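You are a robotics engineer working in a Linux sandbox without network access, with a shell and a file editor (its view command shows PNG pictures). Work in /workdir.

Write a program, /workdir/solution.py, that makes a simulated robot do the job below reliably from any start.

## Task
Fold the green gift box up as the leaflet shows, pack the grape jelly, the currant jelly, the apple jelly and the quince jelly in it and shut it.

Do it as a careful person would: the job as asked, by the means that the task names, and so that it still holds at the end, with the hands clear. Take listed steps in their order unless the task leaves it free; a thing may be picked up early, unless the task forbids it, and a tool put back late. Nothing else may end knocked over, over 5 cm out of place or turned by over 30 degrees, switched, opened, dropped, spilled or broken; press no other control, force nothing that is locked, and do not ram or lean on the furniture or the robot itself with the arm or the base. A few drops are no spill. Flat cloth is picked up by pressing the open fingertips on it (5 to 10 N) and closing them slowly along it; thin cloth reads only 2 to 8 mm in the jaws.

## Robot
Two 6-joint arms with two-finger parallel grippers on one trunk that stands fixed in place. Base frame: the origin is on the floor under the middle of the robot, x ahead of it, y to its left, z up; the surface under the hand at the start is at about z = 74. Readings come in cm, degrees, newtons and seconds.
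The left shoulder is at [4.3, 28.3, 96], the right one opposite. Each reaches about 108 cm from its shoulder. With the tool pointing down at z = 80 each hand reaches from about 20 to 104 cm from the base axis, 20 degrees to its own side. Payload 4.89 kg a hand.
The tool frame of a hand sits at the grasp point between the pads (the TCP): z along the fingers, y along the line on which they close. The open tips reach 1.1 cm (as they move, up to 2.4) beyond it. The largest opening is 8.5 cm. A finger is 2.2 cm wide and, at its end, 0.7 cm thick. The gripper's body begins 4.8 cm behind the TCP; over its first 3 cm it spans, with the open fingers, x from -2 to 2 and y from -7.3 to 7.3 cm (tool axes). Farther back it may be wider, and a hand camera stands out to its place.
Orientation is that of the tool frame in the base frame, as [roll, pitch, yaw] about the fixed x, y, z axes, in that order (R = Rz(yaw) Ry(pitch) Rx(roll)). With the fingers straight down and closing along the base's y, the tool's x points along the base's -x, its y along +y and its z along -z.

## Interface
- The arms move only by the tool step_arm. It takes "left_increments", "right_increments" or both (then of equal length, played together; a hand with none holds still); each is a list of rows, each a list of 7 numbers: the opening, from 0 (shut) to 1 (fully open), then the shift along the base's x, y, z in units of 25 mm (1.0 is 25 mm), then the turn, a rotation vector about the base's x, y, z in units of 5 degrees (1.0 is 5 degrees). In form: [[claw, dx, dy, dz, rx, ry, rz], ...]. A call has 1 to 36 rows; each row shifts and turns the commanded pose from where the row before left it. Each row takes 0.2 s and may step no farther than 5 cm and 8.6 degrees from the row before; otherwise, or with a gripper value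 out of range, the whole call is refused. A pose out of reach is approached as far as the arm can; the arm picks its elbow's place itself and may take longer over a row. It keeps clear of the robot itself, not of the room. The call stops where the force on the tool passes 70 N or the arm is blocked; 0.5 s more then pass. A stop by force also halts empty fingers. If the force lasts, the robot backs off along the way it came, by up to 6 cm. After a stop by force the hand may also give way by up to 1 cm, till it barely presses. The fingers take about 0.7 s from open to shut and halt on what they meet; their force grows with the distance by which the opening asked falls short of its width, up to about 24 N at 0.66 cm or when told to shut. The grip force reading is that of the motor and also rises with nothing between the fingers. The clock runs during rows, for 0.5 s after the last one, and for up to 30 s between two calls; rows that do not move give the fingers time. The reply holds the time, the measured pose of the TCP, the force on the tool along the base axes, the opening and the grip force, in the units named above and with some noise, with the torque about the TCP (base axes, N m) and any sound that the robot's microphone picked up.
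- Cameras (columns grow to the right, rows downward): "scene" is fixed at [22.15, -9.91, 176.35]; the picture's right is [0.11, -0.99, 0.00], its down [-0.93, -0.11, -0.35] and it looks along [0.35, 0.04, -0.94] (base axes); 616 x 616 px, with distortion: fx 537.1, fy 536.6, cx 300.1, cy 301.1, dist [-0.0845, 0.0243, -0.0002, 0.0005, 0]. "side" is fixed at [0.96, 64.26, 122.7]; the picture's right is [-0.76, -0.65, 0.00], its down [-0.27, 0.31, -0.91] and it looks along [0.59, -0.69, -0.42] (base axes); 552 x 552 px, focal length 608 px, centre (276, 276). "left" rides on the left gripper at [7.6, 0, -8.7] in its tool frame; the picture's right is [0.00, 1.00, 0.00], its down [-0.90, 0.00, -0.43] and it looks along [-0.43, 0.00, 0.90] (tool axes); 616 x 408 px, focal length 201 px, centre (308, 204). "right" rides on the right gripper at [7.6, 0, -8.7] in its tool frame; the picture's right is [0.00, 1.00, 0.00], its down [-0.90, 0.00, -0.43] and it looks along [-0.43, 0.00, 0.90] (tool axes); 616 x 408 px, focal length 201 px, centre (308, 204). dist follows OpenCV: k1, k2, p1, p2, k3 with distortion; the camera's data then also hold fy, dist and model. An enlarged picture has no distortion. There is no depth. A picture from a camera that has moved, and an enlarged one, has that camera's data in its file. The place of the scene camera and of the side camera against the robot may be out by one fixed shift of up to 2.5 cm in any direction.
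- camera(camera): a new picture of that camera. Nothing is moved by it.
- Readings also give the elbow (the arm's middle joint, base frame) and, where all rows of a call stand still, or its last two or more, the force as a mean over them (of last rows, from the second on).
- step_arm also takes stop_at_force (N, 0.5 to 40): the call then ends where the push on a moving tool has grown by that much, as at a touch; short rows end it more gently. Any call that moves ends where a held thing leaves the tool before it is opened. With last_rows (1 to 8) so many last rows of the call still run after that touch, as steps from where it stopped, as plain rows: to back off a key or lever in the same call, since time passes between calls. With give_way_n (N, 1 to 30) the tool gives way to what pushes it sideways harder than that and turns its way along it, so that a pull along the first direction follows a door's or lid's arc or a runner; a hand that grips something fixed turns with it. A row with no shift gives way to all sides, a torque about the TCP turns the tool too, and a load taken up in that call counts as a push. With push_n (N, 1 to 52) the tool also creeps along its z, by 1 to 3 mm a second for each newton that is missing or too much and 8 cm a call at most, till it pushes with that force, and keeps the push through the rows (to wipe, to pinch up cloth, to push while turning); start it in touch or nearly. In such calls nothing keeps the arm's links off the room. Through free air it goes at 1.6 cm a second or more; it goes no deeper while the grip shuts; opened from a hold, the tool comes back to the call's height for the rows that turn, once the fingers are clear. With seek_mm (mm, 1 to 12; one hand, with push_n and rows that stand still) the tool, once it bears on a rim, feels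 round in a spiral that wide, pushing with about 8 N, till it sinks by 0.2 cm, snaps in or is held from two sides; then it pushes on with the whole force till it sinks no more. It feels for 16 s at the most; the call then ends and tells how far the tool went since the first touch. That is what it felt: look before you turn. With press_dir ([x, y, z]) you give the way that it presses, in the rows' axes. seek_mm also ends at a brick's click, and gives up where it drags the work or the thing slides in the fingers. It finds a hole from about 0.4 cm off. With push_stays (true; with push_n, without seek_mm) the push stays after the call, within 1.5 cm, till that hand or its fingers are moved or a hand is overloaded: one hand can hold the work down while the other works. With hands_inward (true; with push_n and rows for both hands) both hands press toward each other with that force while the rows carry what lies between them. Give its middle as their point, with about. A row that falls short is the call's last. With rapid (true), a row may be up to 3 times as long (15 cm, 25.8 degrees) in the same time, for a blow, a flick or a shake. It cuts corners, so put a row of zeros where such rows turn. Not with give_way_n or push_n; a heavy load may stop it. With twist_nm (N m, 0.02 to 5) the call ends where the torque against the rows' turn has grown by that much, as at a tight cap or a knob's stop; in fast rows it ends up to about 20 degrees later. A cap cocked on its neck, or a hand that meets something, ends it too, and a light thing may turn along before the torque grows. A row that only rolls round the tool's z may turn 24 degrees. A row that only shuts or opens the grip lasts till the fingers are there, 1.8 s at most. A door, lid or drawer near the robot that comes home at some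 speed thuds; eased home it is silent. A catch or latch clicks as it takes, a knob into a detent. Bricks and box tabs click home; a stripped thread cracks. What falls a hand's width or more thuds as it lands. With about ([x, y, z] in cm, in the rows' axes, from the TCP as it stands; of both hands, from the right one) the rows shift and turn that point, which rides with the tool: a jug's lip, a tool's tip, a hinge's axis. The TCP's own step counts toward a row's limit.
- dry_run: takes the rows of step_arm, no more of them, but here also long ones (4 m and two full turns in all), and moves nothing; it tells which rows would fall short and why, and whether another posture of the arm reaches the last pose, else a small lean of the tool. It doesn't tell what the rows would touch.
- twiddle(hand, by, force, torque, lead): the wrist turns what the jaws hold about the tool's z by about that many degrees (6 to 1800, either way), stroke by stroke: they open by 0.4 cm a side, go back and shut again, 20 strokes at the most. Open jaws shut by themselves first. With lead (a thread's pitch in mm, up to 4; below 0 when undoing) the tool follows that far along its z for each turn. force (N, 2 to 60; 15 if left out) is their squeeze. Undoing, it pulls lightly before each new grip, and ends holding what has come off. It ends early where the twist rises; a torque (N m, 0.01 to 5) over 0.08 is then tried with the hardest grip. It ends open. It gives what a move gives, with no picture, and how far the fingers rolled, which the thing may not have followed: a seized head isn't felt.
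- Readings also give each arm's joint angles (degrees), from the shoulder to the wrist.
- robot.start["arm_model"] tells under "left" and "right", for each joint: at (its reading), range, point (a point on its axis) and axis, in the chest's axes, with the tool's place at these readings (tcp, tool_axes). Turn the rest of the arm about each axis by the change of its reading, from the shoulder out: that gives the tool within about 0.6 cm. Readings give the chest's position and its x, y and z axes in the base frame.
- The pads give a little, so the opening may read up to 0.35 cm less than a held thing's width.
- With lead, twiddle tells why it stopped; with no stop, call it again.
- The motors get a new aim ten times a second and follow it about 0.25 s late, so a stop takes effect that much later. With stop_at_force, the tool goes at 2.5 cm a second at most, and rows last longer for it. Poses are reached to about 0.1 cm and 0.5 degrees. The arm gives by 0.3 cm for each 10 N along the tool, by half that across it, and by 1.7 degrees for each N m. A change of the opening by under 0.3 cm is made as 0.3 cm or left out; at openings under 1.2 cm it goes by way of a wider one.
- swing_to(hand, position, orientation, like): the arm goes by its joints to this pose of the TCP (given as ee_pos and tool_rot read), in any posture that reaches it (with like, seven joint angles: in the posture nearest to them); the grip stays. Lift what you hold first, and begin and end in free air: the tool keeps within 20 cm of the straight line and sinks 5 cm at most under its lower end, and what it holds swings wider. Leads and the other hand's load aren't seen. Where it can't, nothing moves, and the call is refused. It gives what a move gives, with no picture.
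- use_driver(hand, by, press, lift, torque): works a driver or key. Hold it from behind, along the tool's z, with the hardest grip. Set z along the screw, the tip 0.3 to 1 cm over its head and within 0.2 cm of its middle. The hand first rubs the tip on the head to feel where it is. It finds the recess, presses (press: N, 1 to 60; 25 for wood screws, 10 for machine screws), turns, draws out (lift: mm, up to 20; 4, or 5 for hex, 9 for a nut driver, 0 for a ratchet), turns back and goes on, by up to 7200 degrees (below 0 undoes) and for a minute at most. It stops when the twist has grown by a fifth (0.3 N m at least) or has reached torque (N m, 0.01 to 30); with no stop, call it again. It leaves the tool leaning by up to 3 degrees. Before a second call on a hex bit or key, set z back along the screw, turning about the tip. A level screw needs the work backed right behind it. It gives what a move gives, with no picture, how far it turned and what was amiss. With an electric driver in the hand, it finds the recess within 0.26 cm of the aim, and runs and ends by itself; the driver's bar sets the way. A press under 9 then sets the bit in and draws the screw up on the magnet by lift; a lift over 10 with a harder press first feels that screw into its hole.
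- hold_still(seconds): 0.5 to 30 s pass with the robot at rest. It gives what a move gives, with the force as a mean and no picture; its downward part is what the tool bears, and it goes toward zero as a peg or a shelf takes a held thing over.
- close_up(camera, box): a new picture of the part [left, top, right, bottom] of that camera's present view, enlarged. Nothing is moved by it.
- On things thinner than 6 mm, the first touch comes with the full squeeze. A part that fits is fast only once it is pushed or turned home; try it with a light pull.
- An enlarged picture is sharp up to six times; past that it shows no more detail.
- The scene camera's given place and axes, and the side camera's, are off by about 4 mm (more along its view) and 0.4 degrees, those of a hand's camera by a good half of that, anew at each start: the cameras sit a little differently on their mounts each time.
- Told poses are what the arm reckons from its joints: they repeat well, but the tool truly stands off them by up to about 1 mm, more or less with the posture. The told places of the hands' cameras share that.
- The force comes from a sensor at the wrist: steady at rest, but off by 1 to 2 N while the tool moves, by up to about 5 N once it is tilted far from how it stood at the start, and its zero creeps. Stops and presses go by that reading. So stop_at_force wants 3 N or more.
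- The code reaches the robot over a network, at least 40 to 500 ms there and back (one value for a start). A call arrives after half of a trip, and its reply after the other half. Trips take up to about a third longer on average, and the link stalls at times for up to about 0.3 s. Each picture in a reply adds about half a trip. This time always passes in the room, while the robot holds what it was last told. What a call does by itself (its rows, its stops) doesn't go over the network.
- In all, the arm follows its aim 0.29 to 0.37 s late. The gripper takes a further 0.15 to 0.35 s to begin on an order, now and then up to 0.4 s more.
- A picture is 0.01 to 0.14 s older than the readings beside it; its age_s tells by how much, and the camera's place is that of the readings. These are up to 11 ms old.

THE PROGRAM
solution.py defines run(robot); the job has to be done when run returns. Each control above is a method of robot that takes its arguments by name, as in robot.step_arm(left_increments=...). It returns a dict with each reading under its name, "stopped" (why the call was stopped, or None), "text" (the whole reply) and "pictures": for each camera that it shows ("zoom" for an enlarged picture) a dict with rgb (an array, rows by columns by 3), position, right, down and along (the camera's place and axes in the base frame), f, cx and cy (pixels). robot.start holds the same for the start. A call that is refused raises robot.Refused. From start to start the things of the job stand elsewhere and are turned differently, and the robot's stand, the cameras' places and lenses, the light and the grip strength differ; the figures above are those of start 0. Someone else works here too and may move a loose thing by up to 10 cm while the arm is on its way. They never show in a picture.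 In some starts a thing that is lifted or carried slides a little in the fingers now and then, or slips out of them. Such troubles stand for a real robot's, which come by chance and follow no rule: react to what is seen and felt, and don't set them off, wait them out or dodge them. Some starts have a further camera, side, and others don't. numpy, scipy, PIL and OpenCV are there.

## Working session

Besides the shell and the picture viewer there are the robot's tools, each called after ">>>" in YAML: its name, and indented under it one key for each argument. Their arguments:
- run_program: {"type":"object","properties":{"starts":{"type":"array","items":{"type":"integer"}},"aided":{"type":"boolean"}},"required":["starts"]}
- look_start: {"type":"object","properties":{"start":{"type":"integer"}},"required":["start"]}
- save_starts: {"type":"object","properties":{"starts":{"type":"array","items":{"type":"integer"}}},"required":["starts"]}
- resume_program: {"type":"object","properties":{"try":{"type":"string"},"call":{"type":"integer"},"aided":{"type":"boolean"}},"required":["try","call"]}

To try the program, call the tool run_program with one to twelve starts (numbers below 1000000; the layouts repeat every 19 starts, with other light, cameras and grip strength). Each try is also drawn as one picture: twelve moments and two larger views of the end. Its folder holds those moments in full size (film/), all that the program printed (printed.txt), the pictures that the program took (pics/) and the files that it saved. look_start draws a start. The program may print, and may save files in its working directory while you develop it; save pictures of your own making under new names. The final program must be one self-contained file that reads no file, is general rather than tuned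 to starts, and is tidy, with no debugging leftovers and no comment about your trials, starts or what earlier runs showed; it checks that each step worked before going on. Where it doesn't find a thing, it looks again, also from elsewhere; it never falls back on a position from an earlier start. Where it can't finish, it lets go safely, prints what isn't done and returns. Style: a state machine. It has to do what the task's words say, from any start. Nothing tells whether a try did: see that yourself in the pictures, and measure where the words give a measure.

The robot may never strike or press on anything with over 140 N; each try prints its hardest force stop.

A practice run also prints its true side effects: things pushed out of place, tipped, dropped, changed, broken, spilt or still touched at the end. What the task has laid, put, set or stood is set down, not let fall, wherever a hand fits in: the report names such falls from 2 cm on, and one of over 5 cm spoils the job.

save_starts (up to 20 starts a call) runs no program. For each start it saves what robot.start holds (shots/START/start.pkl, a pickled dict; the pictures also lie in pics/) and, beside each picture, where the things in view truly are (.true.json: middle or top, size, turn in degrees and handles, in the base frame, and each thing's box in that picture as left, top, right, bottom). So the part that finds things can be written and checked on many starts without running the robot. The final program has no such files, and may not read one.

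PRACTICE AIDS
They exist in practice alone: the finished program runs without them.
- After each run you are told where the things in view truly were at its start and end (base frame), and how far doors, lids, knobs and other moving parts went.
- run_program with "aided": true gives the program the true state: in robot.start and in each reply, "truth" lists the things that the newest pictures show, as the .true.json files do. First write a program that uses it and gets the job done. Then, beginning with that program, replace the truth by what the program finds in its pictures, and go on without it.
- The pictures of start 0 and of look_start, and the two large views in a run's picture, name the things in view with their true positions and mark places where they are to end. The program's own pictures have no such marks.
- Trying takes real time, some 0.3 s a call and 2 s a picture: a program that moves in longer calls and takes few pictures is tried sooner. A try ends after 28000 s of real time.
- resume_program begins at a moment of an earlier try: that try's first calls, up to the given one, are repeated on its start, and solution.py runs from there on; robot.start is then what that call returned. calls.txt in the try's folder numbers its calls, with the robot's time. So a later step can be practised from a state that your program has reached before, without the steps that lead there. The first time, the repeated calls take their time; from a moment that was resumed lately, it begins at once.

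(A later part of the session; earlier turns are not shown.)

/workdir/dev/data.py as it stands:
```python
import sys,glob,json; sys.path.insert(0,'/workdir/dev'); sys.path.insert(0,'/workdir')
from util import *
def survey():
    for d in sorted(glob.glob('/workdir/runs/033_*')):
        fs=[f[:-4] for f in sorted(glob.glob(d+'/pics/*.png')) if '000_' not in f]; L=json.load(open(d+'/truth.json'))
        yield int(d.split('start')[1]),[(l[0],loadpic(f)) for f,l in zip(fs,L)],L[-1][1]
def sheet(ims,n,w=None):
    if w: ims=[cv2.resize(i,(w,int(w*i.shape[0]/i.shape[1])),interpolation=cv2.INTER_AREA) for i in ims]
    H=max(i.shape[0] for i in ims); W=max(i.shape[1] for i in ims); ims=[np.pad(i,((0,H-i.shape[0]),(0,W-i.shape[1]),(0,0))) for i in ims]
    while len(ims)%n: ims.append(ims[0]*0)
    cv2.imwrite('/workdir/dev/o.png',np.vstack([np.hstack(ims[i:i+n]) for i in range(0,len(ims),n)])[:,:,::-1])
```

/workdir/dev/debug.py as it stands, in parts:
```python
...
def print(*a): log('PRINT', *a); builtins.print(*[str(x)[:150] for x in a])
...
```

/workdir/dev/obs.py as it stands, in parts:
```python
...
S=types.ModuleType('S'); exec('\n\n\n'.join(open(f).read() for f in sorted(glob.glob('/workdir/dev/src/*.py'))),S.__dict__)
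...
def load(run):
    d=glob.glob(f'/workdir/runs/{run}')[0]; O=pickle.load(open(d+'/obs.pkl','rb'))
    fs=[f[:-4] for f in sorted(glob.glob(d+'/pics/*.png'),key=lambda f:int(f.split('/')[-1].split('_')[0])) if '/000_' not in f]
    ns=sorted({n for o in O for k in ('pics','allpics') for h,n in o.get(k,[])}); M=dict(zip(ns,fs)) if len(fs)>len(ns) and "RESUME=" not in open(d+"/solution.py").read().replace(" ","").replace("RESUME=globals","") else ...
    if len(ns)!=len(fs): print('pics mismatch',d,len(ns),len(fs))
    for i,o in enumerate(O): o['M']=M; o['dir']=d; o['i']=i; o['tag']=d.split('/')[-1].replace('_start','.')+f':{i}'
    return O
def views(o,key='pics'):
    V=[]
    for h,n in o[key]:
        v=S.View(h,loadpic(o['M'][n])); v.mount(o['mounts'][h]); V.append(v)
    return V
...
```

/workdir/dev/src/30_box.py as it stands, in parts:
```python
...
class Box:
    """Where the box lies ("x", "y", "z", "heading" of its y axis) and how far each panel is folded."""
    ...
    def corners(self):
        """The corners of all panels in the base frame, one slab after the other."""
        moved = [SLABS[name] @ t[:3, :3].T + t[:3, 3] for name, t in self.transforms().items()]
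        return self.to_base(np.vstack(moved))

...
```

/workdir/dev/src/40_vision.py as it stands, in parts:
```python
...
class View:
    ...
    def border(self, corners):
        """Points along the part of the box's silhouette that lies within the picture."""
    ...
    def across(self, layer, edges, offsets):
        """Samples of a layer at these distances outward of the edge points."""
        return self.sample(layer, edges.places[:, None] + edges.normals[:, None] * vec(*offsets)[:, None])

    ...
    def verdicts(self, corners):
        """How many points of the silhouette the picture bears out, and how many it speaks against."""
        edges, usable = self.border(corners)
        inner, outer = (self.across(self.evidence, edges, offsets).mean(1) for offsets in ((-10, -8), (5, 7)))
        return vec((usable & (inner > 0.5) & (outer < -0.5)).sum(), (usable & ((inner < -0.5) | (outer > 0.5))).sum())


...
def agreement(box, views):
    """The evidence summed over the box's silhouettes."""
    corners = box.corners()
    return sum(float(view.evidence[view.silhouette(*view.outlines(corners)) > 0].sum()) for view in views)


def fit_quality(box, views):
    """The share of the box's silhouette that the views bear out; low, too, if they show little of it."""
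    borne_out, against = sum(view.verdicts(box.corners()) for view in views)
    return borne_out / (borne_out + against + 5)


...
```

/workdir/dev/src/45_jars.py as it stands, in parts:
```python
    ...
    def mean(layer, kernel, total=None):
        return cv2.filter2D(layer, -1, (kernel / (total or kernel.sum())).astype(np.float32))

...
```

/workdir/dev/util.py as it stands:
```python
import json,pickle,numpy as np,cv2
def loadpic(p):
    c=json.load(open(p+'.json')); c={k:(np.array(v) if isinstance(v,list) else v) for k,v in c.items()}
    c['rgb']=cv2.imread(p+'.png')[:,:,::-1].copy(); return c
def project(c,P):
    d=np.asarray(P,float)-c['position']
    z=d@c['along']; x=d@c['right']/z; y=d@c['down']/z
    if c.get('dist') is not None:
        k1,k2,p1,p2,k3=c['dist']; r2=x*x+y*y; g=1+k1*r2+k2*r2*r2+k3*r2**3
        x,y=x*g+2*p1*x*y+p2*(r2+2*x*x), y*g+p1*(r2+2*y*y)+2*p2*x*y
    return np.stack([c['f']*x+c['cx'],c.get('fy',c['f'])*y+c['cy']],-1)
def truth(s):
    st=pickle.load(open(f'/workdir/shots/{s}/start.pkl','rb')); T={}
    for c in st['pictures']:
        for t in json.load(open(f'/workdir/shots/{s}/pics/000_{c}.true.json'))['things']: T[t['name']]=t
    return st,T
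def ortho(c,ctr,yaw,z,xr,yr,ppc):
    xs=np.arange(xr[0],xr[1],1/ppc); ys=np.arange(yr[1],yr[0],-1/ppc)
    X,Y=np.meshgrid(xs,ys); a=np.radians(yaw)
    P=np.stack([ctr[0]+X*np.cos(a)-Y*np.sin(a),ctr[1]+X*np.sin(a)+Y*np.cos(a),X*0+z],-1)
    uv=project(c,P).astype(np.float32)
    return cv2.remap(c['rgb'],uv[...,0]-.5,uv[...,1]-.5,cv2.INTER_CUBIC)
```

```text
truly, at the end (base frame, cm): green gift box middle [67.4, 8.8, 74.1], turned -173.0 degrees; grape jelly middle [70.6, 11.2, 76.3], turned 73.0 degrees; green gift box inside top [67.5, 8.7, 74.3], turned -173.0 degrees; currant jelly middle [71.2, 5.7, 76.3], turned -159.0 degrees; apple jelly middle [63.8, 11.2, 76.3], turned 10.0 degrees; quince jelly middle [76.3, -31.2, 76.0], turned 119.0 degrees; green gift box lid flap middle [70.2, -14.1, 86.9], turned to 54.2 degrees (shut 90.0, open 0.0); green gift box right lid wing middle [61.4, -8.5, 82.7], turned to 94.2 degrees (shut 90.0, open 0.0); green gift box lid middle [69.5, -8.4, 80.9], turned to -0.5 degrees (shut 90.0, open 0.0); green gift box left lid wing middle [77.4, -6.6, 82.7], turned to 95.0 degrees (shut 90.0, open 0.0); green gift box wall top middle [66.6, 15.9, 79.3], turned to 88.6 degrees (shut 90.0, open 0.0); green gift box back wall middle [68.6, -0.6, 75.6], turned to 34.5 degrees (shut 90.0, open 0.0); green gift box front wall middle [66.5, 16.2, 76.7], turned to 89.4 degrees (shut 90.0, open 0.0); green gift box left front ear middle [72.3, 16.6, 76.7], turned to 89.6 degrees (shut 90.0, open 0.0); green gift box inner wall middle [66.6, 15.5, 76.8], turned to 90.6 degrees (shut 90.0, open 0.0); green gift box right back ear middle [62.5, 1.1, 76.7], turned to 89.9 degrees (shut 90.0, open 0.0)
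truly, parts that move: green gift box right front ear turns from 90 (shut) to 0 (open) degrees: -0 at the start, -74.6 to 151.1 on the way, 89.6 at the end; green gift box right side turns from 90 (shut) to 0 (open) degrees: -0 at the start, -0 to 159.7 on the way, 90 at the end; green gift box lid flap turns from 90 (shut) to 0 (open) degrees: 0 at the start, 0 to 98.4 on the way, 54.2 at the end; green gift box left lid wing turns from 90 (shut) to 0 (open) degrees: 0 at the start, 0 to 160.1 on the way, 95 at the end; green gift box front wall turns from 90 (shut) to 0 (open) degrees: -0 at the start, -0 to 90.5 on the way, 89.4 at the end; green gift box right back ear turns from 90 (shut) to 0 (open) degrees: 0 at the start, -74.6 to 153 on the way, 89.9 at the end; green gift box wall top turns from 90 (shut) to 0 (open) degrees: -0 at the start, -0 to 98.2 on the way, 88.6 at the end; green gift box inner wall turns from 90 (shut) to 0 (open) degrees: -0 at the start, -0 to 109.2 on the way, 90.6 at the end
pack the grape jelly: dropped on purpose
pack the apple jelly: dropped on purpose
pack the apple jelly: the apple jelly could not be found again
pack the apple jelly: the apple jelly could not be found again
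pack the apple jelly: the apple jelly could not be found again
pack the apple jelly: the apple jelly could not be found again
pack the apple jelly: the apple jelly could not be found again
Not done: pack the apple jelly, pack the quince jelly, check the contents, shut the lid

start 67: the program ran to its end; ended at 926 s after 464 calls; force stops 0; side effects: none; picture: runs/041_start67/film.png
truly, at the start (base frame, cm): green gift box middle [68.7, 1.5, 74.1], turned 148.0 degrees; grape jelly middle [58.2, 20.0, 76.0], turned 27.0 degrees; green gift box inside top [68.6, 1.4, 74.3], turned 148.0 degrees; currant jelly middle [58.3, -40.8, 76.0], turned 47.0 degrees; apple jelly middle [74.7, 27.9, 76.0], turned -176.0 degrees; quince jelly middle [92.3, -27.9, 76.0], turned 124.0 degrees; green gift box right front ear middle [64.6, 16.0, 74.1], turned to -0.0 degrees (shut 90.0, open 0.0); green gift box lid flap middle [53.5, -22.5, 74.1], turned to 0.0 degrees (shut 90.0, open 0.0); green gift box inner wall middle [77.2, 14.8, 74.1], turned to -0.0 degrees (shut 90.0, open 0.0); green gift box right side middle [59.3, 7.5, 74.1], turned to 0.0 degrees (shut 90.0, open 0.0); green gift box wall top middle [75.6, 12.4, 74.1], turned to -0.0 degrees (shut 90.0, open 0.0); green gift box lid middle [58.3, -14.9, 74.1], turned to -0.0 degrees (shut 90.0, open 0.0); green gift box front wall middle [74.1, 9.9, 74.1], turned to -0.0 degrees (shut 90.0, open 0.0); green gift box right lid wing middle [49.6, -9.7, 74.1], turned to 0.0 degrees (shut 90.0, open 0.0); green gift box left lid wing middle [66.7, -20.6, 74.1], turned to 0.0 degrees (shut 90.0, open 0.0); green gift box back wall middle [63.4, -6.9, 74.1], turned to -0.0 degrees (shut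 90.0, open 0.0)
truly, at the end (base frame, cm): green gift box middle [69.9, -4.4, 74.1], turned -179.0 degrees; grape jelly middle [73.3, -2.2, 76.3], turned 119.0 degrees; green gift box inside top [69.9, -4.6, 74.3], turned -179.0 degrees; currant jelly middle [73.4, -8.0, 76.3], turned -145.0 degrees; apple jelly middle [66.6, -2.7, 76.3], turned 20.0 degrees; quince jelly middle [66.7, -8.1, 76.3], turned 118.0 degrees; green gift box wall top middle [69.7, 2.7, 79.3], turned to 87.4 degrees (shut 90.0, open 0.0); green gift box back wall middle [70.0, -11.9, 76.7], turned to 87.6 degrees (shut 90.0, open 0.0); yellow round brick middle [64.5, -50.7, 75.2], turned -86.0 degrees; green gift box front wall middle [69.7, 3.0, 76.7], turned to 89.4 degrees (shut 90.0, open 0.0); green gift box inner wall middle [69.7, 2.3, 76.8], turned to 91.8 degrees (shut 90.0, open 0.0); green gift box right back ear middle [64.2, -11.7, 76.7], turned to 89.5 degrees (shut 90.0, open 0.0); green gift box left front ear middle [75.5, 2.8, 76.7], turned to 89.6 degrees (shut 90.0, open 0.0); green gift box lid flap middle [69.8, 1.8, 76.9], turned to 86.2 degrees (shut 90.0, open 0.0); red two-by-four building plate middle [71.3, -52.0, 74.5], turned -90.0 degrees; green gift box left back ear middle [75.8, -11.4, 76.7], turned to 89.5 degrees (shut 90.0, open 0.0)
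truly, parts that move: green gift box right front ear turns from 90 (shut) to 0 (open) degrees: -0 at the start, -72.3 to 146.8 on the way, 89.6 at the end; green gift box lid flap turns from 90 (shut) to 0 (open) degrees: 0 at the start, 0 to 105.3 on the way, 86.2 at the end; green gift box inner wall turns from 90 (shut) to 0 (open) degrees: -0 at the start, -0 to 108.8 on the way, 91.8 at the end; green gift box right side turns from 90 (shut) to 0 (open) degrees: 0 at the start, 0 to 159 on the way, 90 at the end; green gift box wall top turns from 90 (shut) to 0 (open) degrees: -0 at the start, -0 to 98.1 on the way, 87.4 at the end; green gift box lid turns from 90 (shut) to 0 (open) degrees: -0 at the start, -0.3 to 93.5 on the way, 93.5 at the end; green gift box front wall turns from 90 (shut) to 0 (open) degrees: -0 at the start, -0 to 90.5 on the way, 89.4 at the end; green gift box right lid wing turns from 90 (shut) to 0 (open) degrees: 0 at the start, 0 to 157.4 on the way, 93.2 at the end
pack the currant jelly: dropped on purpose
pack the apple jelly: dropped on purpose
pack the quince jelly: dropped on purpose
The box is folded, packed and shut.

start 74: the program ran to its end; ended at 875 s after 424 calls; force stops 0; side effects: jelly currant was dropped, not set down; currant jelly was let fall 6 cm into its place; picture: runs/041_start74/film.png
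truly, at the start (base frame, cm): green gift box middle [65.4, -2.4, 74.1], turned 35.0 degrees; grape jelly middle [56.8, 30.1, 76.0], turned 155.0 degrees; green gift box inside top [65.3, -2.3, 74.3], turned 35.0 degrees; currant jelly middle [86.1, -38.5, 76.0], turned -12.0 degrees; apple jelly middle [76.1, 29.6, 76.0], turned 178.0 degrees; quince jelly middle [66.0, -38.1, 76.0], turned 179.0 degrees; green gift box right lid wing middle [62.4, 19.6, 74.1], turned to 0.0 degrees (shut 90.0, open 0.0); green gift box right back ear middle [68.9, 12.1, 74.1], turned to 0.0 degrees (shut 90.0, open 0.0); green gift box lid middle [54.3, 13.5, 74.1], turned to -0.0 degrees (shut 90.0, open 0.0); green gift box back wall middle [59.7, 5.8, 74.1], turned to -0.0 degrees (shut 90.0, open 0.0); green gift box lid flap middle [49.1, 20.9, 74.1], turned to 0.0 degrees (shut 90.0, open 0.0); yellow round brick middle [59.6, -50.6, 75.2], turned -86.0 degrees; black two-by-four brick middle [53.3, -52.1, 75.2], turned 93.0 degrees; green gift box left front ear middle [61.9, -17.0, 74.1], turned to -0.0 degrees (shut 90.0, open 0.0); green gift box right side middle [74.6, 4.0, 74.1], turned to -0.0 degrees (shut 90.0, open 0.0); green gift box left lid wing middle [45.8, 7.9, 74.1], turned to 0.0 degrees (shut 90.0, open 0.0)
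truly, at the end (base frame, cm): green gift box middle [63.7, -7.6, 74.1], turned -4.0 degrees; grape jelly middle [67.2, -4.6, 76.3], turned 61.0 degrees; green gift box inside top [63.7, -7.4, 74.3], turned -4.0 degrees; currant jelly middle [66.8, -9.8, 76.3], turned 91.0 degrees; apple jelly middle [60.6, -3.8, 76.3], turned -97.0 degrees; quince jelly middle [60.3, -9.4, 76.3], turned -102.0 degrees; yellow round brick middle [59.6, -50.6, 75.2], turned -86.0 degrees; green gift box wall top middle [63.2, -14.7, 79.3], turned to 87.5 degrees (shut 90.0, open 0.0); red two-by-four building plate middle [66.3, -51.9, 74.5], turned -90.0 degrees; green gift box back wall middle [64.2, -0.1, 76.7], turned to 87.6 degrees (shut 90.0, open 0.0); green gift box front wall middle [63.2, -15.0, 76.7], turned to 89.4 degrees (shut 90.0, open 0.0); black two-by-four brick middle [53.3, -52.1, 75.2], turned 93.0 degrees; green gift box left back ear middle [58.4, -0.1, 76.7], turned to 89.5 degrees (shut 90.0, open 0.0); green gift box right front ear middle [68.9, -15.0, 76.7], turned to 89.6 degrees (shut 90.0, open 0.0); green gift box inner wall middle [63.2, -14.3, 76.8], turned to 91.7 degrees (shut 90.0, open 0.0); green gift box lid flap middle [63.3, -13.8, 76.9], turned to 86.5 degrees (shut 90.0, open 0.0)
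truly, parts that move: green gift box right lid wing turns from 90 (shut) to 0 (open) degrees: 0 at the start, 0 to 158.6 on the way, 93.9 at the end; green gift box right back ear turns from 90 (shut) to 0 (open) degrees: 0 at the start, -68.6 to 149.5 on the way, 89.5 at the end; green gift box lid turns from 90 (shut) to 0 (open) degrees: -0 at the start, -0.3 to 93.2 on the way, 93.2 at the end; green gift box back wall turns from 90 (shut) to 0 (open) degrees: -0 at the start, -0 to 90.5 on the way, 87.6 at the end; green gift box lid flap turns from 90 (shut) to 0 (open) degrees: 0 at the start, 0 to 106.2 on the way, 86.5 at the end; green gift box left front ear turns from 90 (shut) to 0 (open) degrees: -0 at the start, -72 to 150.2 on the way, 89.6 at the end; green gift box right side turns from 90 (shut) to 0 (open) degrees: -0 at the start, -0 to 157.8 on the way, 90.4 at the end; green gift box left lid wing turns from 90 (shut) to 0 (open) degrees: 0 at the start, 0 to 158.5 on the way, 93.9 at the end
pack the currant jelly: dropped on purpose
pack the apple jelly: dropped on purpose
pack the quince jelly: dropped on purpose
The box is folded, packed and shut.

start 82: the program ran to its end; ended at 957 s after 468 calls; force stops 0; side effects: jelly currant was dropped, not set down; currant jelly was let fall 7 cm into its place; picture: runs/041_start82/film.png
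truly, at the start (base frame, cm): green gift box middle [63.9, 1.7, 74.1], turned -169.0 degrees; grape jelly middle [59.6, 31.8, 76.0], turned 16.0 degrees; green gift box inside top [63.9, 1.6, 74.3], turned -169.0 degrees; currant jelly middle [54.8, -32.3, 76.0], turned -116.0 degrees; apple jelly middle [82.8, 32.2, 76.0], turned 86.0 degrees; quince jelly middle [77.7, -35.2, 76.0], turned 25.0 degrees; green gift box lid flap middle [69.0, -26.2, 74.1], turned to 0.0 degrees (shut 90.0, open 0.0); green gift box right lid wing middle [57.5, -19.5, 74.1], turned to 0.0 degrees (shut 90.0, open 0.0); yellow round brick middle [59.6, -50.6, 75.2], turned -86.0 degrees; green gift box lid middle [67.4, -17.4, 74.1], turned to 0.0 degrees (shut 90.0, open 0.0); red two-by-four building plate middle [66.3, -51.9, 74.5], turned -90.0 degrees; green gift box inner wall middle [61.0, 17.2, 74.1], turned to -0.0 degrees (shut 90.0, open 0.0); black two-by-four brick middle [53.3, -52.1, 75.2], turned 93.0 degrees; green gift box wall top middle [61.5, 14.4, 74.1], turned to -0.0 degrees (shut 90.0, open 0.0); green gift box left front ear middle [73.0, 13.6, 74.1], turned to -0.0 degrees (shut 90.0, open 0.0); green gift box left lid wing middle [77.4, -15.8, 74.1], turned to 0.0 degrees (shut 90.0, open 0.0)
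truly, at the end (base frame, cm): green gift box middle [67.5, 16.3, 74.1], turned 170.0 degrees; grape jelly middle [71.1, 17.7, 76.3], turned 94.0 degrees; green gift box inside top [67.5, 16.1, 74.3], turned 170.0 degrees; currant jelly middle [66.0, -35.0, 76.1], turned -98.0 degrees; apple jelly middle [82.8, 32.2, 76.0], turned 86.0 degrees; quince jelly middle [77.7, -35.2, 76.0], turned 25.0 degrees; green gift box lid flap middle [63.4, -6.4, 87.0], turned to 51.9 degrees (shut 90.0, open 0.0); green gift box left lid wing middle [72.5, -1.4, 82.8], turned to 94.4 degrees (shut 90.0, open 0.0); green gift box lid middle [64.4, -0.7, 81.0], turned to -0.1 degrees (shut 90.0, open 0.0); green gift box wall top middle [68.8, 23.3, 79.2], turned to 91.0 degrees (shut 90.0, open 0.0); green gift box right lid wing middle [56.6, 1.5, 82.8], turned to 91.9 degrees (shut 90.0, open 0.0); green gift box right front ear middle [63.2, 24.3, 76.7], turned to 89.6 degrees (shut 90.0, open 0.0); green gift box front wall middle [68.8, 23.6, 76.7], turned to 89.4 degrees (shut 90.0, open 0.0); green gift box inner wall middle [68.7, 22.9, 76.7], turned to 88.2 degrees (shut 90.0, open 0.0); green gift box left front ear middle [74.4, 22.2, 76.7], turned to 89.6 degrees (shut 90.0, open 0.0); leaflet middle [93.9, -7.4, 87.3], turned -105.0 degrees
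truly, parts that move: green gift box lid flap turns from 90 (shut) to 0 (open) degrees: 0 at the start, 0 to 94.7 on the way, 51.9 at the end; green gift box right lid wing turns from 90 (shut) to 0 (open) degrees: 0 at the start, 0 to 155.1 on the way, 91.9 at the end; green gift box lid turns from 90 (shut) to 0 (open) degrees: 0 at the start, -0.3 to 11.1 on the way, -0.1 at the end; green gift box inner wall turns from 90 (shut) to 0 (open) degrees: -0 at the start, -0 to 108.9 on the way, 88.2 at the end; green gift box wall top turns from 90 (shut) to 0 (open) degrees: -0 at the start, -0 to 98.1 on the way, 91 at the end; green gift box left front ear turns from 90 (shut) to 0 (open) degrees: -0 at the start, -69.3 to 150.3 on the way, 89.6 at the end; green gift box left lid wing turns from 90 (shut) to 0 (open) degrees: 0 at the start, 0 to 159.1 on the way, 94.4 at the end; green gift box front wall turns from 90 (shut) to 0 (open) degrees: -0 at the start, -0 to 90.5 on the way, 89.4 at the end
pack the currant jelly: dropped on purpose
pack the currant jelly: the currant jelly could not be found again
pack the currant jelly: the currant jelly could not be found again
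pack the currant jelly: the currant jelly could not be found again
pack the currant jelly: the currant jelly could not be found again
pack the currant jelly: the currant jelly could not be found again
Not done: pack the currant jelly, pack the apple jelly, pack the quince jelly, check the contents, shut the lid

start 85: the program ran to its end; ended at 592 s after 314 calls; force stops 0; side effects: none; picture: runs/041_start85/film.png
truly, at the start (base frame, cm): green gift box middle [74.7, -4.5, 74.1], turned -177.0 degrees; grape jelly middle [65.4, 17.2, 76.0], turned 47.0 degrees; green gift box inside top [74.7, -4.7, 74.3], turned -177.0 degrees; currant jelly middle [86.7, -45.0, 76.0], turned -155.0 degrees; apple jelly middle [78.8, 20.2, 76.0], turned 85.0 degrees; quince jelly middle [82.5, -37.7, 76.0], turned 5.0 degrees; green gift box inner wall middle [74.0, 11.2, 74.1], turned to -0.0 degrees (shut 90.0, open 0.0); green gift box right front ear middle [63.1, 5.0, 74.1], turned to -0.0 degrees (shut 90.0, open 0.0); green gift box wall top middle [74.2, 8.4, 74.1], turned to -0.0 degrees (shut 90.0, open 0.0); green gift box front wall middle [74.3, 5.5, 74.1], turned to -0.0 degrees (shut 90.0, open 0.0); yellow round brick middle [64.6, -60.6, 75.2], turned -86.0 degrees; black two-by-four brick middle [58.3, -62.1, 75.2], turned 93.0 degrees; green gift box lid flap middle [76.0, -32.9, 74.1], turned to 0.0 degrees (shut 90.0, open 0.0); red two-by-four building plate middle [71.3, -61.9, 74.5], turned -90.0 degrees; green gift box right side middle [63.5, -5.0, 74.1], turned to -0.0 degrees (shut 90.0, open 0.0); green gift box left front ear middle [85.5, 6.0, 74.1], turned to -0.0 degrees (shut 90.0, open 0.0)
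truly, at the end (base frame, cm): green gift box middle [71.5, -1.4, 78.2], turned 177.0 degrees; grape jelly middle [65.4, 17.2, 76.0], turned 47.0 degrees; green gift box inside top [71.5, -1.6, 78.2], turned 177.0 degrees; currant jelly middle [86.7, -45.0, 76.0], turned -155.0 degrees; apple jelly middle [78.8, 20.2, 76.0], turned 85.0 degrees; quince jelly middle [82.5, -37.7, 76.0], turned 5.0 degrees; green gift box lid flap middle [70.2, -28.6, 74.2], turned to 1.4 degrees (shut 90.0, open 0.0); green gift box lid middle [70.7, -19.6, 74.2], turned to -0.0 degrees (shut 90.0, open 0.0); green gift box right lid wing middle [60.5, -19.4, 74.2], turned to 0.1 degrees (shut 90.0, open 0.0); green gift box left lid wing middle [80.8, -20.4, 74.2], turned to 0.1 degrees (shut 90.0, open 0.0); green gift box front wall middle [71.8, 3.5, 84.3], turned to 89.4 degrees (shut 90.0, open 0.0); green gift box right front ear middle [66.0, 3.5, 84.1], turned to 89.6 degrees (shut 90.0, open 0.0); green gift box inner wall middle [71.7, 2.9, 84.0], turned to 90.7 degrees (shut 90.0, open 0.0); green gift box wall top middle [71.7, 1.8, 86.3], turned to 88.5 degrees (shut 90.0, open 0.0); green gift box right back ear middle [65.4, -8.4, 76.5], turned to 90.2 degrees (shut 90.0, open 0.0); green gift box left back ear middle [77.0, -9.1, 76.4], turned to 87.6 degrees (shut 90.0, open 0.0)
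truly, parts that move: green gift box inner wall turns from 90 (shut) to 0 (open) degrees: -0 at the start, -0 to 109.3 on the way, 90.7 at the end; green gift box right front ear turns from 90 (shut) to 0 (open) degrees: -0 at the start, -70.2 to 146.6 on the way, 89.6 at the end; green gift box wall top turns from 90 (shut) to 0 (open) degrees: -0 at the start, -0 to 98.2 on the way, 88.5 at the end; green gift box front wall turns from 90 (shut) to 0 (open) degrees: -0 at the start, -0 to 90.5 on the way, 89.4 at the end; green gift box lid flap turns from 90 (shut) to 0 (open) degrees: 0 at the start, 0 to 2.7 on the way, 1.4 at the end; green gift box right side turns from 90 (shut) to 0 (open) degrees: -0 at the start, -0 to 158.3 on the way, 90 at the end; green gift box left front ear turns from 90 (shut) to 0 (open) degrees: -0 at the start, -68.8 to 150.2 on the way, 89.6 at the end; green gift box right lid wing turns from 90 (shut) to 0 (open) degrees: 0 at the start, 0 to 0.1 on the way, 0.1 at the end
fold the flap and the wings: the box does not look as it should
fold the flap and the wings: the box does not look as it should
fold the flap and the wings: the box does not look as it should
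fold the flap and the wings: the box does not look as it should
fold the flap and the wings: the box does not look as it should
fold the flap and the wings: the box does not look as it should
Not done: fold the flap and the wings, stand the box on its floor, pack the grape jelly, pack the currant jelly, pack the apple jelly, pack the quince

start 86: the program ran to its end; ended at 981 s after 412 calls; force stops 0; side effects: jelly grape was dropped, not set down; grape jelly was let fall 6 cm into its place; picture: runs/041_start86/film.png
truly, at the start (base frame, cm): green gift box middle [68.7, 1.5, 74.1], turned 148.0 degrees; grape jelly middle [58.2, 20.0, 76.0], turned 27.0 degrees; green gift box inside top [68.6, 1.4, 74.3], turned 148.0 degrees; currant jelly middle [58.3, -40.7, 76.0], turned 47.0 degrees; apple jelly middle [74.7, 27.9, 76.0], turned -176.0 degrees; quince jelly middle [92.4, -27.8, 76.0], turned 124.0 degrees; green gift box lid flap middle [53.5, -22.5, 74.1], turned to 0.0 degrees (shut 90.0, open 0.0); green gift box left lid wing middle [66.7, -20.6, 74.1], turned to 0.0 degrees (shut 90.0, open 0.0); green gift box lid middle [58.3, -14.9, 74.1], turned to -0.0 degrees (shut 90.0, open 0.0); green gift box right front ear middle [64.6, 16.0, 74.1], turned to -0.0 degrees (shut 90.0, open 0.0); yellow round brick middle [64.6, -50.6, 75.2], turned -86.0 degrees; black two-by-four brick middle [58.3, -52.1, 75.2], turned 93.0 degrees; green gift box right side middle [59.3, 7.5, 74.1], turned to 0.0 degrees (shut 90.0, open 0.0); green gift box right lid wing middle [49.6, -9.7, 74.1], turned to 0.0 degrees (shut 90.0, open 0.0); green gift box left back ear middle [72.9, -12.9, 74.1], turned to 0.0 degrees (shut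 90.0, open 0.0); red two-by-four building plate middle [71.3, -51.9, 74.5], turned -90.0 degrees
truly, at the end (base frame, cm): green gift box middle [70.6, 2.3, 74.1], turned 179.0 degrees; grape jelly middle [64.0, 20.3, 76.0], turned 140.0 degrees; green gift box inside top [70.6, 2.2, 74.3], turned 179.0 degrees; currant jelly middle [58.3, -40.7, 76.0], turned 47.0 degrees; apple jelly middle [75.0, 27.9, 76.0], turned -176.0 degrees; quince jelly middle [92.4, -27.8, 76.0], turned 124.0 degrees; green gift box lid flap middle [70.1, -20.6, 87.1], turned to 54.3 degrees (shut 90.0, open 0.0); green gift box lid middle [70.2, -14.9, 81.0], turned to -0.1 degrees (shut 90.0, open 0.0); green gift box left lid wing middle [78.2, -14.3, 82.8], turned to 95.8 degrees (shut 90.0, open 0.0); green gift box right lid wing middle [62.2, -13.9, 82.8], turned to 94.2 degrees (shut 90.0, open 0.0); green gift box wall top middle [70.8, 9.4, 79.3], turned to 87.1 degrees (shut 90.0, open 0.0); green gift box back wall middle [70.4, -7.2, 75.6], turned to 34.9 degrees (shut 90.0, open 0.0); green gift box front wall middle [70.8, 9.8, 76.7], turned to 89.4 degrees (shut 90.0, open 0.0); green gift box inner wall middle [70.8, 9.1, 76.8], turned to 92.1 degrees (shut 90.0, open 0.0); green gift box right front ear middle [65.1, 9.6, 76.7], turned to 89.6 degrees (shut 90.0, open 0.0); green gift box left back ear middle [76.2, -4.9, 76.7], turned to 88.4 degrees (shut 90.0, open 0.0)
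truly, parts that move: green gift box lid flap turns from 90 (shut) to 0 (open) degrees: 0 at the start, 0 to 97.9 on the way, 54.3 at the end; green gift box left lid wing turns from 90 (shut) to 0 (open) degrees: 0 at the start, 0 to 161.2 on the way, 95.8 at the end; green gift box lid turns from 90 (shut) to 0 (open) degrees: -0 at the start, -0.3 to 11.2 on the way, -0.1 at the end; green gift box right front ear turns from 90 (shut) to 0 (open) degrees: -0 at the start, -71.4 to 150.8 on the way, 89.6 at the end; green gift box right side turns from 90 (shut) to 0 (open) degrees: 0 at the start, 0 to 158.7 on the way, 90 at the end; green gift box right lid wing turns from 90 (shut) to 0 (open) degrees: 0 at the start, 0 to 158.4 on the way, 94.2 at the end; green gift box left back ear turns from 90 (shut) to 0 (open) degrees: 0 at the start, -68 to 150.4 on the way, 88.4 at the end; green gift box back wall turns from 90 (shut) to 0 (open) degrees: -0 at the start, -0 to 84.3 on the way, 34.9 at the end
pack the grape jelly: dropped on purpose
pack the grape jelly: the fingers found no room beside the grape jelly
pack the grape jelly: the fingers found no room beside the grape jelly
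pack the grape jelly: the fingers found no room beside the grape jelly
pack the grape jelly: the fingers found no room beside the grape jelly
pack the grape jelly: the fingers found no room beside the grape jelly
Not done: pack the grape jelly, pack the currant jelly, pack the apple jelly, pack the quince jelly, check the contents, shut the lid

start 94: the program ran to its end; ended at 1718 s after 835 calls; force stops 0; side effects: jelly apple was dropped, not set down; apple jelly was let fall 7 cm into its place; picture: runs/041_start94/film.png
truly, at the start (base frame, cm): green gift box middle [72.9, -10.2, 74.1], turned 48.0 degrees; grape jelly middle [57.2, 24.2, 76.0], turned 24.0 degrees; green gift box inside top [72.8, -10.1, 74.3], turned 48.0 degrees; currant jelly middle [58.4, -41.7, 76.0], turned 116.0 degrees; apple jelly middle [75.4, 17.8, 76.0], turned -57.0 degrees; quince jelly middle [88.2, -51.5, 76.0], turned -115.0 degrees; green gift box lid flap middle [51.9, 8.9, 74.1], turned to 0.0 degrees (shut 90.0, open 0.0); green gift box right lid wing middle [65.1, 10.6, 74.1], turned to 0.0 degrees (shut 90.0, open 0.0); green gift box lid middle [58.5, 2.8, 74.1], turned to -0.0 degrees (shut 90.0, open 0.0); green gift box left lid wing middle [51.5, -4.5, 74.1], turned to 0.0 degrees (shut 90.0, open 0.0); green gift box back wall middle [65.5, -3.5, 74.1], turned to -0.0 degrees (shut 90.0, open 0.0); green gift box right back ear middle [73.1, 4.8, 74.1], turned to 0.0 degrees (shut 90.0, open 0.0); green gift box left back ear middle [58.0, -11.8, 74.1], turned to 0.0 degrees (shut 90.0, open 0.0); green gift box left side middle [65.4, -18.5, 74.1], turned to 0.0 degrees (shut 90.0, open 0.0); black two-by-four brick middle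 [58.3, -62.1, 75.2], turned 93.0 degrees; green gift box left front ear middle [72.8, -25.2, 74.1], turned to -0.0 degrees (shut 90.0, open 0.0)
truly, at the end (base frame, cm): green gift box middle [67.8, -18.4, 74.1], turned -7.0 degrees; grape jelly middle [71.4, -15.3, 76.3], turned 116.0 degrees; green gift box inside top [67.8, -18.2, 74.3], turned -7.0 degrees; currant jelly middle [70.8, -20.9, 76.3], turned 50.0 degrees; apple jelly middle [82.4, 20.4, 76.1], turned 180.0 degrees; quince jelly middle [88.2, -51.5, 76.0], turned -115.0 degrees; green gift box lid flap middle [70.5, 4.8, 86.6], turned to 53.1 degrees (shut 90.0, open 0.0); yellow round brick middle [64.6, -60.6, 75.2], turned -86.0 degrees; green gift box left lid wing middle [61.7, -0.9, 82.5], turned to 93.2 degrees (shut 90.0, open 0.0); green gift box lid middle [69.8, -1.1, 80.7], turned to -0.8 degrees (shut 90.0, open 0.0); red two-by-four building plate middle [71.3, -61.9, 74.5], turned -90.0 degrees; green gift box wall top middle [66.9, -25.5, 79.3], turned to 86.8 degrees (shut 90.0, open 0.0); black two-by-four brick middle [58.3, -62.1, 75.2], turned 93.0 degrees; green gift box right lid wing middle [77.7, -2.8, 82.5], turned to 94.3 degrees (shut 90.0, open 0.0); green gift box front wall middle [66.9, -25.8, 76.7], turned to 89.4 degrees (shut 90.0, open 0.0); green gift box right front ear middle [72.6, -26.1, 76.7], turned to 89.6 degrees (shut 90.0, open 0.0)
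truly, parts that move: green gift box lid flap turns from 90 (shut) to 0 (open) degrees: 0 at the start, 0 to 97.1 on the way, 53.1 at the end; green gift box right lid wing turns from 90 (shut) to 0 (open) degrees: 0 at the start, 0 to 159.3 on the way, 94.3 at the end; green gift box lid turns from 90 (shut) to 0 (open) degrees: -0 at the start, -0.8 to 11.1 on the way, -0.8 at the end; green gift box left lid wing turns from 90 (shut) to 0 (open) degrees: 0 at the start, 0 to 157.4 on the way, 93.2 at the end; green gift box back wall turns from 90 (shut) to 0 (open) degrees: -0 at the start, -0.4 to 84.7 on the way, 33.8 at the end; green gift box right back ear turns from 90 (shut) to 0 (open) degrees: 0 at the start, -67.1 to 149.9 on the way, 87.7 at the end; green gift box left back ear turns from 90 (shut) to 0 (open) degrees: 0 at the start, -71.6 to 153.4 on the way, 90 at the end; green gift box left side turns from 90 (shut) to 0 (open) degrees: 0 at the start, 0 to 158.8 on the way, 90 at the end
pack the grape jelly: the box does not look as it should
pack the grape jelly: the box does not look as it should
pack the grape jelly: the box does not look as it should
pack the currant jelly: dropped on purpose
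pack the apple jelly: dropped on purpose
pack the apple jelly: the apple jelly does not stand upright
pack the apple jelly: the apple jelly does not stand upright
pack the apple jelly: the apple jelly does not stand upright
pack the apple jelly: the apple jelly does not stand upright
pack the apple jelly: the apple jelly does not stand upright
Not done: pack the apple jelly, pack the quince jelly, check the contents, shut the lid

start 99: the program ran to its end; ended at 696 s after 382 calls; force stops 0; side effects: jelly grape was dropped, not set down; grape jelly was let fall 6 cm into its place; picture: runs/041_start99/film.png
truly, at the start (base frame, cm): green gift box middle [69.5, -13.5, 74.1], turned -11.0 degrees; grape jelly middle [61.7, 17.0, 76.0], turned 111.0 degrees; green gift box inside top [69.5, -13.3, 74.3], turned -11.0 degrees; currant jelly middle [76.5, -46.6, 76.0], turned -105.0 degrees; apple jelly middle [79.6, 21.9, 76.0], turned -89.0 degrees; quince jelly middle [84.6, -35.2, 76.0], turned 51.0 degrees; green gift box left lid wing middle [63.2, 7.8, 74.1], turned to 0.0 degrees (shut 90.0, open 0.0); green gift box left back ear middle [60.4, -1.6, 74.1], turned to 0.0 degrees (shut 90.0, open 0.0); green gift box lid middle [73.1, 5.6, 74.1], turned to 0.0 degrees (shut 90.0, open 0.0); green gift box back wall middle [71.4, -3.7, 74.1], turned to -0.0 degrees (shut 90.0, open 0.0); green gift box lid flap middle [74.8, 14.4, 74.1], turned to 0.0 degrees (shut 90.0, open 0.0); green gift box left side middle [58.5, -11.4, 74.1], turned to -0.0 degrees (shut 90.0, open 0.0); green gift box inner wall middle [66.6, -28.9, 74.1], turned to -0.0 degrees (shut 90.0, open 0.0); green gift box left front ear middle [56.6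, -21.2, 74.1], turned to -0.0 degrees (shut 90.0, open 0.0); green gift box wall top middle [67.1, -26.1, 74.1], turned to -0.0 degrees (shut 90.0, open 0.0); black two-by-four brick middle [58.3, -57.1, 75.2], turned 93.0 degrees
truly, at the end (base frame, cm): green gift box middle [69.0, -16.9, 74.1], turned -1.0 degrees; grape jelly middle [74.0, -13.1, 76.3], turned -177.0 degrees; green gift box inside top [69.0, -16.7, 74.3], turned -1.0 degrees; currant jelly middle [76.5, -46.6, 76.0], turned -105.0 degrees; apple jelly middle [79.6, 21.9, 76.0], turned -89.0 degrees; quince jelly middle [84.6, -35.2, 76.0], turned 51.0 degrees; green gift box lid flap middle [69.6, 6.3, 86.8], turned to 52.7 degrees (shut 90.0, open 0.0); yellow round brick middle [64.6, -55.6, 75.2], turned -86.0 degrees; green gift box lid middle [69.4, 0.5, 80.9], turned to -0.5 degrees (shut 90.0, open 0.0); red two-by-four building plate middle [71.3, -56.9, 74.5], turned -90.0 degrees; green gift box left lid wing middle [61.3, -0.1, 82.6], turned to 93.6 degrees (shut 90.0, open 0.0); green gift box right lid wing middle [77.5, -0.5, 82.6], turned to 93.8 degrees (shut 90.0, open 0.0); black two-by-four brick middle [58.3, -57.1, 75.2], turned 93.0 degrees; green gift box wall top middle [68.8, -24.0, 79.3], turned to 86.4 degrees (shut 90.0, open 0.0); black round brick middle [64.5, -62.1, 75.2], turned 87.0 degrees; green gift box front wall middle [68.8, -24.3, 76.7], turned to 89.5 degrees (shut 90.0, open 0.0)
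truly, parts that move: green gift box left lid wing turns from 90 (shut) to 0 (open) degrees: 0 at the start, 0 to 158 on the way, 93.6 at the end; green gift box left back ear turns from 90 (shut) to 0 (open) degrees: 0 at the start, -72.6 to 150.3 on the way, 87.9 at the end; green gift box lid turns from 90 (shut) to 0 (open) degrees: 0 at the start, -0.5 to 11.2 on the way, -0.5 at the end; green gift box back wall turns from 90 (shut) to 0 (open) degrees: -0 at the start, -0.1 to 85.9 on the way, 34.3 at the end; green gift box lid flap turns from 90 (shut) to 0 (open) degrees: 0 at the start, 0 to 96.3 on the way, 52.7 at the end; green gift box left side turns from 90 (shut) to 0 (open) degrees: -0 at the start, -0 to 159.1 on the way, 90 at the end; green gift box inner wall turns from 90 (shut) to 0 (open) degrees: -0 at the start, -0 to 109.3 on the way, 92.8 at the end; green gift box left front ear turns from 90 (shut) to 0 (open) degrees: -0 at the start, -72.7 to 149.1 on the way, 89.6 at the end
pack the grape jelly: dropped on purpose
pack the grape jelly: the fingers found no room beside the grape jelly
pack the grape jelly: the fingers found no room beside the grape jelly
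pack the grape jelly: the fingers found no room beside the grape jelly
pack the grape jelly: the fingers found no room beside the grape jelly
pack the grape jelly: the fingers found no room beside the grape jelly
Not done: pack the grape jelly, pack the currant jelly, pack the apple jelly, pack the quince jelly, check the contents, shut the lid
```

```bash
cd /workdir
grep -A28 "== fold the flap" runs/041_start85/log.txt | head -40 | cut -c1-170; echo; grep -A22 "== stand the box" runs/041_start94/log.txt | head -36 | cut -c1-170
```

```text
== fold the flap and the wings call 199 t=415.2 real 660
  obs21 c202 (71.9,-0.3,-93) q0.93 e(0.06,0.08,0.2)
  obs22 c211 (72.1,-0.5,-93)L q0.57 e(0.21,0.06,-0.3)
PRINT fold the flap and the wings: the box does not look as it should
  obs23 c216 (72.0,-0.4,-93)L q0.97 e(0.04,-0.00,-0.0) bw=34/33? flap=1/1 nw=6/0 fw=-3/0?
  obs24 c219 (71.7,-0.5,-93)L q0.98 e(-0.17,-0.06,0.1) bw=33/33 flap=-0/1? nw=4/0? fw=-2/0?
== fold the flap and the wings call 219 t=445.4 real 697
  obs25 c222 (71.8,-0.3,-93)L q0.98 e(-0.13,0.07,0.2)
  obs26 c231 (72.1,-0.4,-93)L q0.58 e(0.23,0.02,-0.4)
PRINT fold the flap and the wings: the box does not look as it should
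  obs27 c236 (71.9,-0.4,-93)L q0.97 e(0.13,-0.01,0.0) bw=33/33? flap=0/1 nw=4/0 fw=-4/0?
  obs28 c239 (71.7,-0.4,-93)L q0.98 e(-0.10,-0.02,0.1) bw=33/33 flap=-0/1? nw=3/0? fw=-2/0?
== fold the flap and the wings call 239 t=475.6 real 733
  obs29 c242 (71.7,-0.3,-93)L q0.98 e(-0.09,0.13,0.3)
  obs30 c251 (72.2,-0.4,-93)L q0.57 e(0.38,0.03,-0.5)
PRINT fold the flap and the wings: the box does not look as it should
  obs31 c256 (71.9,-0.4,-93)L q0.97 e(0.12,0.04,-0.0) bw=33/33? flap=0/1 nw=6/0 fw=-4/0?
  obs32 c259 (71.7,-0.4,-93)L q0.98 e(-0.12,-0.01,0.1) bw=33/33 flap=-0/1? nw=3/0? fw=-2/0?
== fold the flap and the wings call 259 t=505.7 real 770
  obs33 c262 (71.7,-0.3,-93)L q0.98 e(-0.09,0.13,0.3)
  obs34 c271 (72.0,-0.3,-93)L q0.58 e(0.19,0.11,-0.1)
PRINT fold the flap and the wings: the box does not look as it should
  obs35 c276 (71.9,-0.3,-93)L q0.97 e(0.11,0.01,-0.1) bw=33/33? flap=0/1 nw=6/0 fw=-4/0?
  obs36 c279 (71.7,-0.4,-93)L q0.98 e(-0.14,-0.05,0.1) bw=33/33 flap=-0/1? nw=2/0? fw=-2/0?
== fold the flap and the wings call 279 t=536.0 real 808
  obs37 c282 (71.7,-0.2,-93)L q0.98 e(-0.12,0.10,0.3)
  obs38 c291 (72.1,-0.2,-93)L q0.58 e(0.24,0.07,-0.3)
PRINT fold the flap and the wings: the box does not look as it should
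  obs39 c296 (71.8,-0.2,-93)L q0.97 e(0.12,0.08,-0.0) bw=33/33? flap=0/1 nw=6/0 fw=-4/0?
  obs40 c299 (71.6,-0.3,-93)L q0.98 e(-0.10,0.01,0.1) bw=33/33 flap=-1/1? nw=3/0? fw=-2/0?
== fold the flap and the wings call 299 t=566.2 real 845
  obs41 c302 (71.7,-0.1,-93)L q0.98 e(-0.05,0.17,0.3)
  obs42 c311 (72.0,-0.2,-93)L q0.58 e(0.25,0.03,-0.4)
PRINT fold the flap and the wings: the box does not look as it should
PRINT Not done: fold the flap and the wings, stand the box on its floor, pack the grape jelly, pack the currant jelly, pack the apple jelly, pack the quince jelly, check 
end call 314 t=592.3 real 874

== stand the box on its floor call 311 t=587.2 real 988
  obs32 c314 (64.7,-22.5,82)L q0.93 e(-0.10,-0.04,-0.7)
  obs33 c321 (64.7,-22.7,83) q0.97 e(-0.09,-0.20,0.0) bw=37/35
  drag to (68.0,-18.0,83)
  obs34 c324 (64.7,-23.0,83) q0.79 e(-0.15,-0.51,0.0)
  obs35 c333 (67.8,-18.6,83) q0.95 e(-0.03,-0.16,0.2)
== pack the grape jelly call 333 t=627.6 real 1039
  sight36 c335 left grape [57.1 24.1] cap [0. 0. 1.] s0.78 ([57.2, 24.2, 76.0], 0)
  obs37 c343 (67.6,-30.2,86)L q0.14 e(-0.19,-11.84,3.4)
PRINT pack the grape jelly: the box does not look as it should
  obs38 c353 (67.6,-18.7,83) q0.97 e(-0.21,-0.33,0.0) bw=33/34?
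  obs39 c356 (67.7,-18.6,83) q0.96 e(-0.08,-0.18,0.3) bw=35/34
== pack the grape jelly call 356 t=677.3 real 1096
  sight40 c358 left grape [57.1 24.2] cap [0. 0. 1.] s0.78 ([57.2, 24.2, 76.0], 0)
  obs41 c366 (67.7,-30.0,83)L q0.15 e(-0.06,-11.58,0.5)
PRINT pack the grape jelly: the box does not look as it should
  obs42 c376 (67.6,-18.7,83) q0.97 e(-0.20,-0.29,0.1) bw=33/34?
  obs43 c379 (67.7,-18.6,83) q0.96 e(-0.05,-0.19,0.2) bw=35/34
== pack the grape jelly call 379 t=727.1 real 1150
  sight44 c381 left grape [56.9 24. ] cap [0. 0. 1.] s0.78 ([57.1, 24.0, 76.0], 0)
  obs45 c389 (67.8,-29.7,83)L q0.13 e(-0.05,-11.33,0.5)
PRINT pack the grape jelly: the box does not look as it should
  obs46 c399 (67.6,-18.7,83) q0.97 e(-0.21,-0.32,0.1) bw=33/34?
```

```bash
cd /workdir && python dev/obs.py 041_start85:22 041_start94:37
```

```text
(no output)
```

View /workdir/dev/o.png

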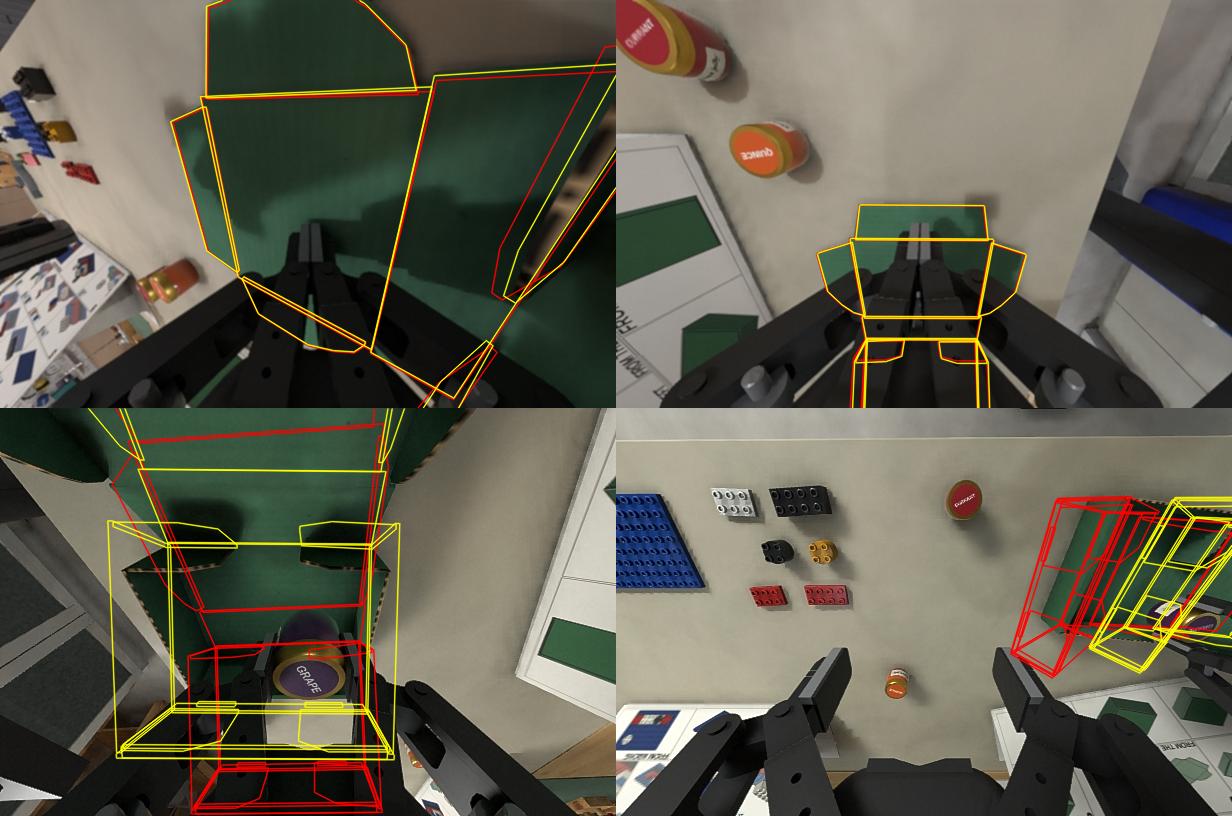

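```bash
cd /workdir && cat > dev/t13.py <<'EOF'
from obs import *
ims=[]
for a in sys.argv[1:]:
    r,i=a.split(':'); o=load(r)[int(i)]; V=views(o)
    on='floor' if r.endswith('94') else o['on']
    b=S.Box({**o['before']},on) if r.endswith('94') else S.Box(o['after'],on)
    print(a,'agree',S.agreement(b,V),S.agreement(S.Box(o['after'],o['on']),V),'q',S.fit_quality(b,V))
    for v in V:
        im=(v.rgb*.5).astype(np.uint8); im[v.green]+=np.uint8([0,100,0]); im[v.bright]+=np.uint8([100,100,100])
        e,u=v.border(b.corners()); inner,outer=(v.across(v.evidence,e,of).mean(1) for of in ((-10,-8),(5,7)))
        for p,uu,a_,b_ in zip(e.places,u,inner,outer):
            if uu: cv2.circle(im,tuple(p.astype(int).tolist()),2,(0,0,255) if a_>.5 and b_<-.5 else (255,0,0) if a_<-.5 else (255,0,255) if b_>.5 else (255,255,0),-1)
        print(v.verdicts(b.corners())); ims.append(im)
sheet(ims,2)
EOF
python dev/t13.py 041_start85:22 041_start94:37
```

```text
041_start85:22 agree 101558.0 101558.0 q 0.5746606334841629
[62. 89.]
[65.  0.]
041_start94:37 agree 51996.0 61398.0 q 0.6920289855072463
[89. 76.]
[102.   4.]
```

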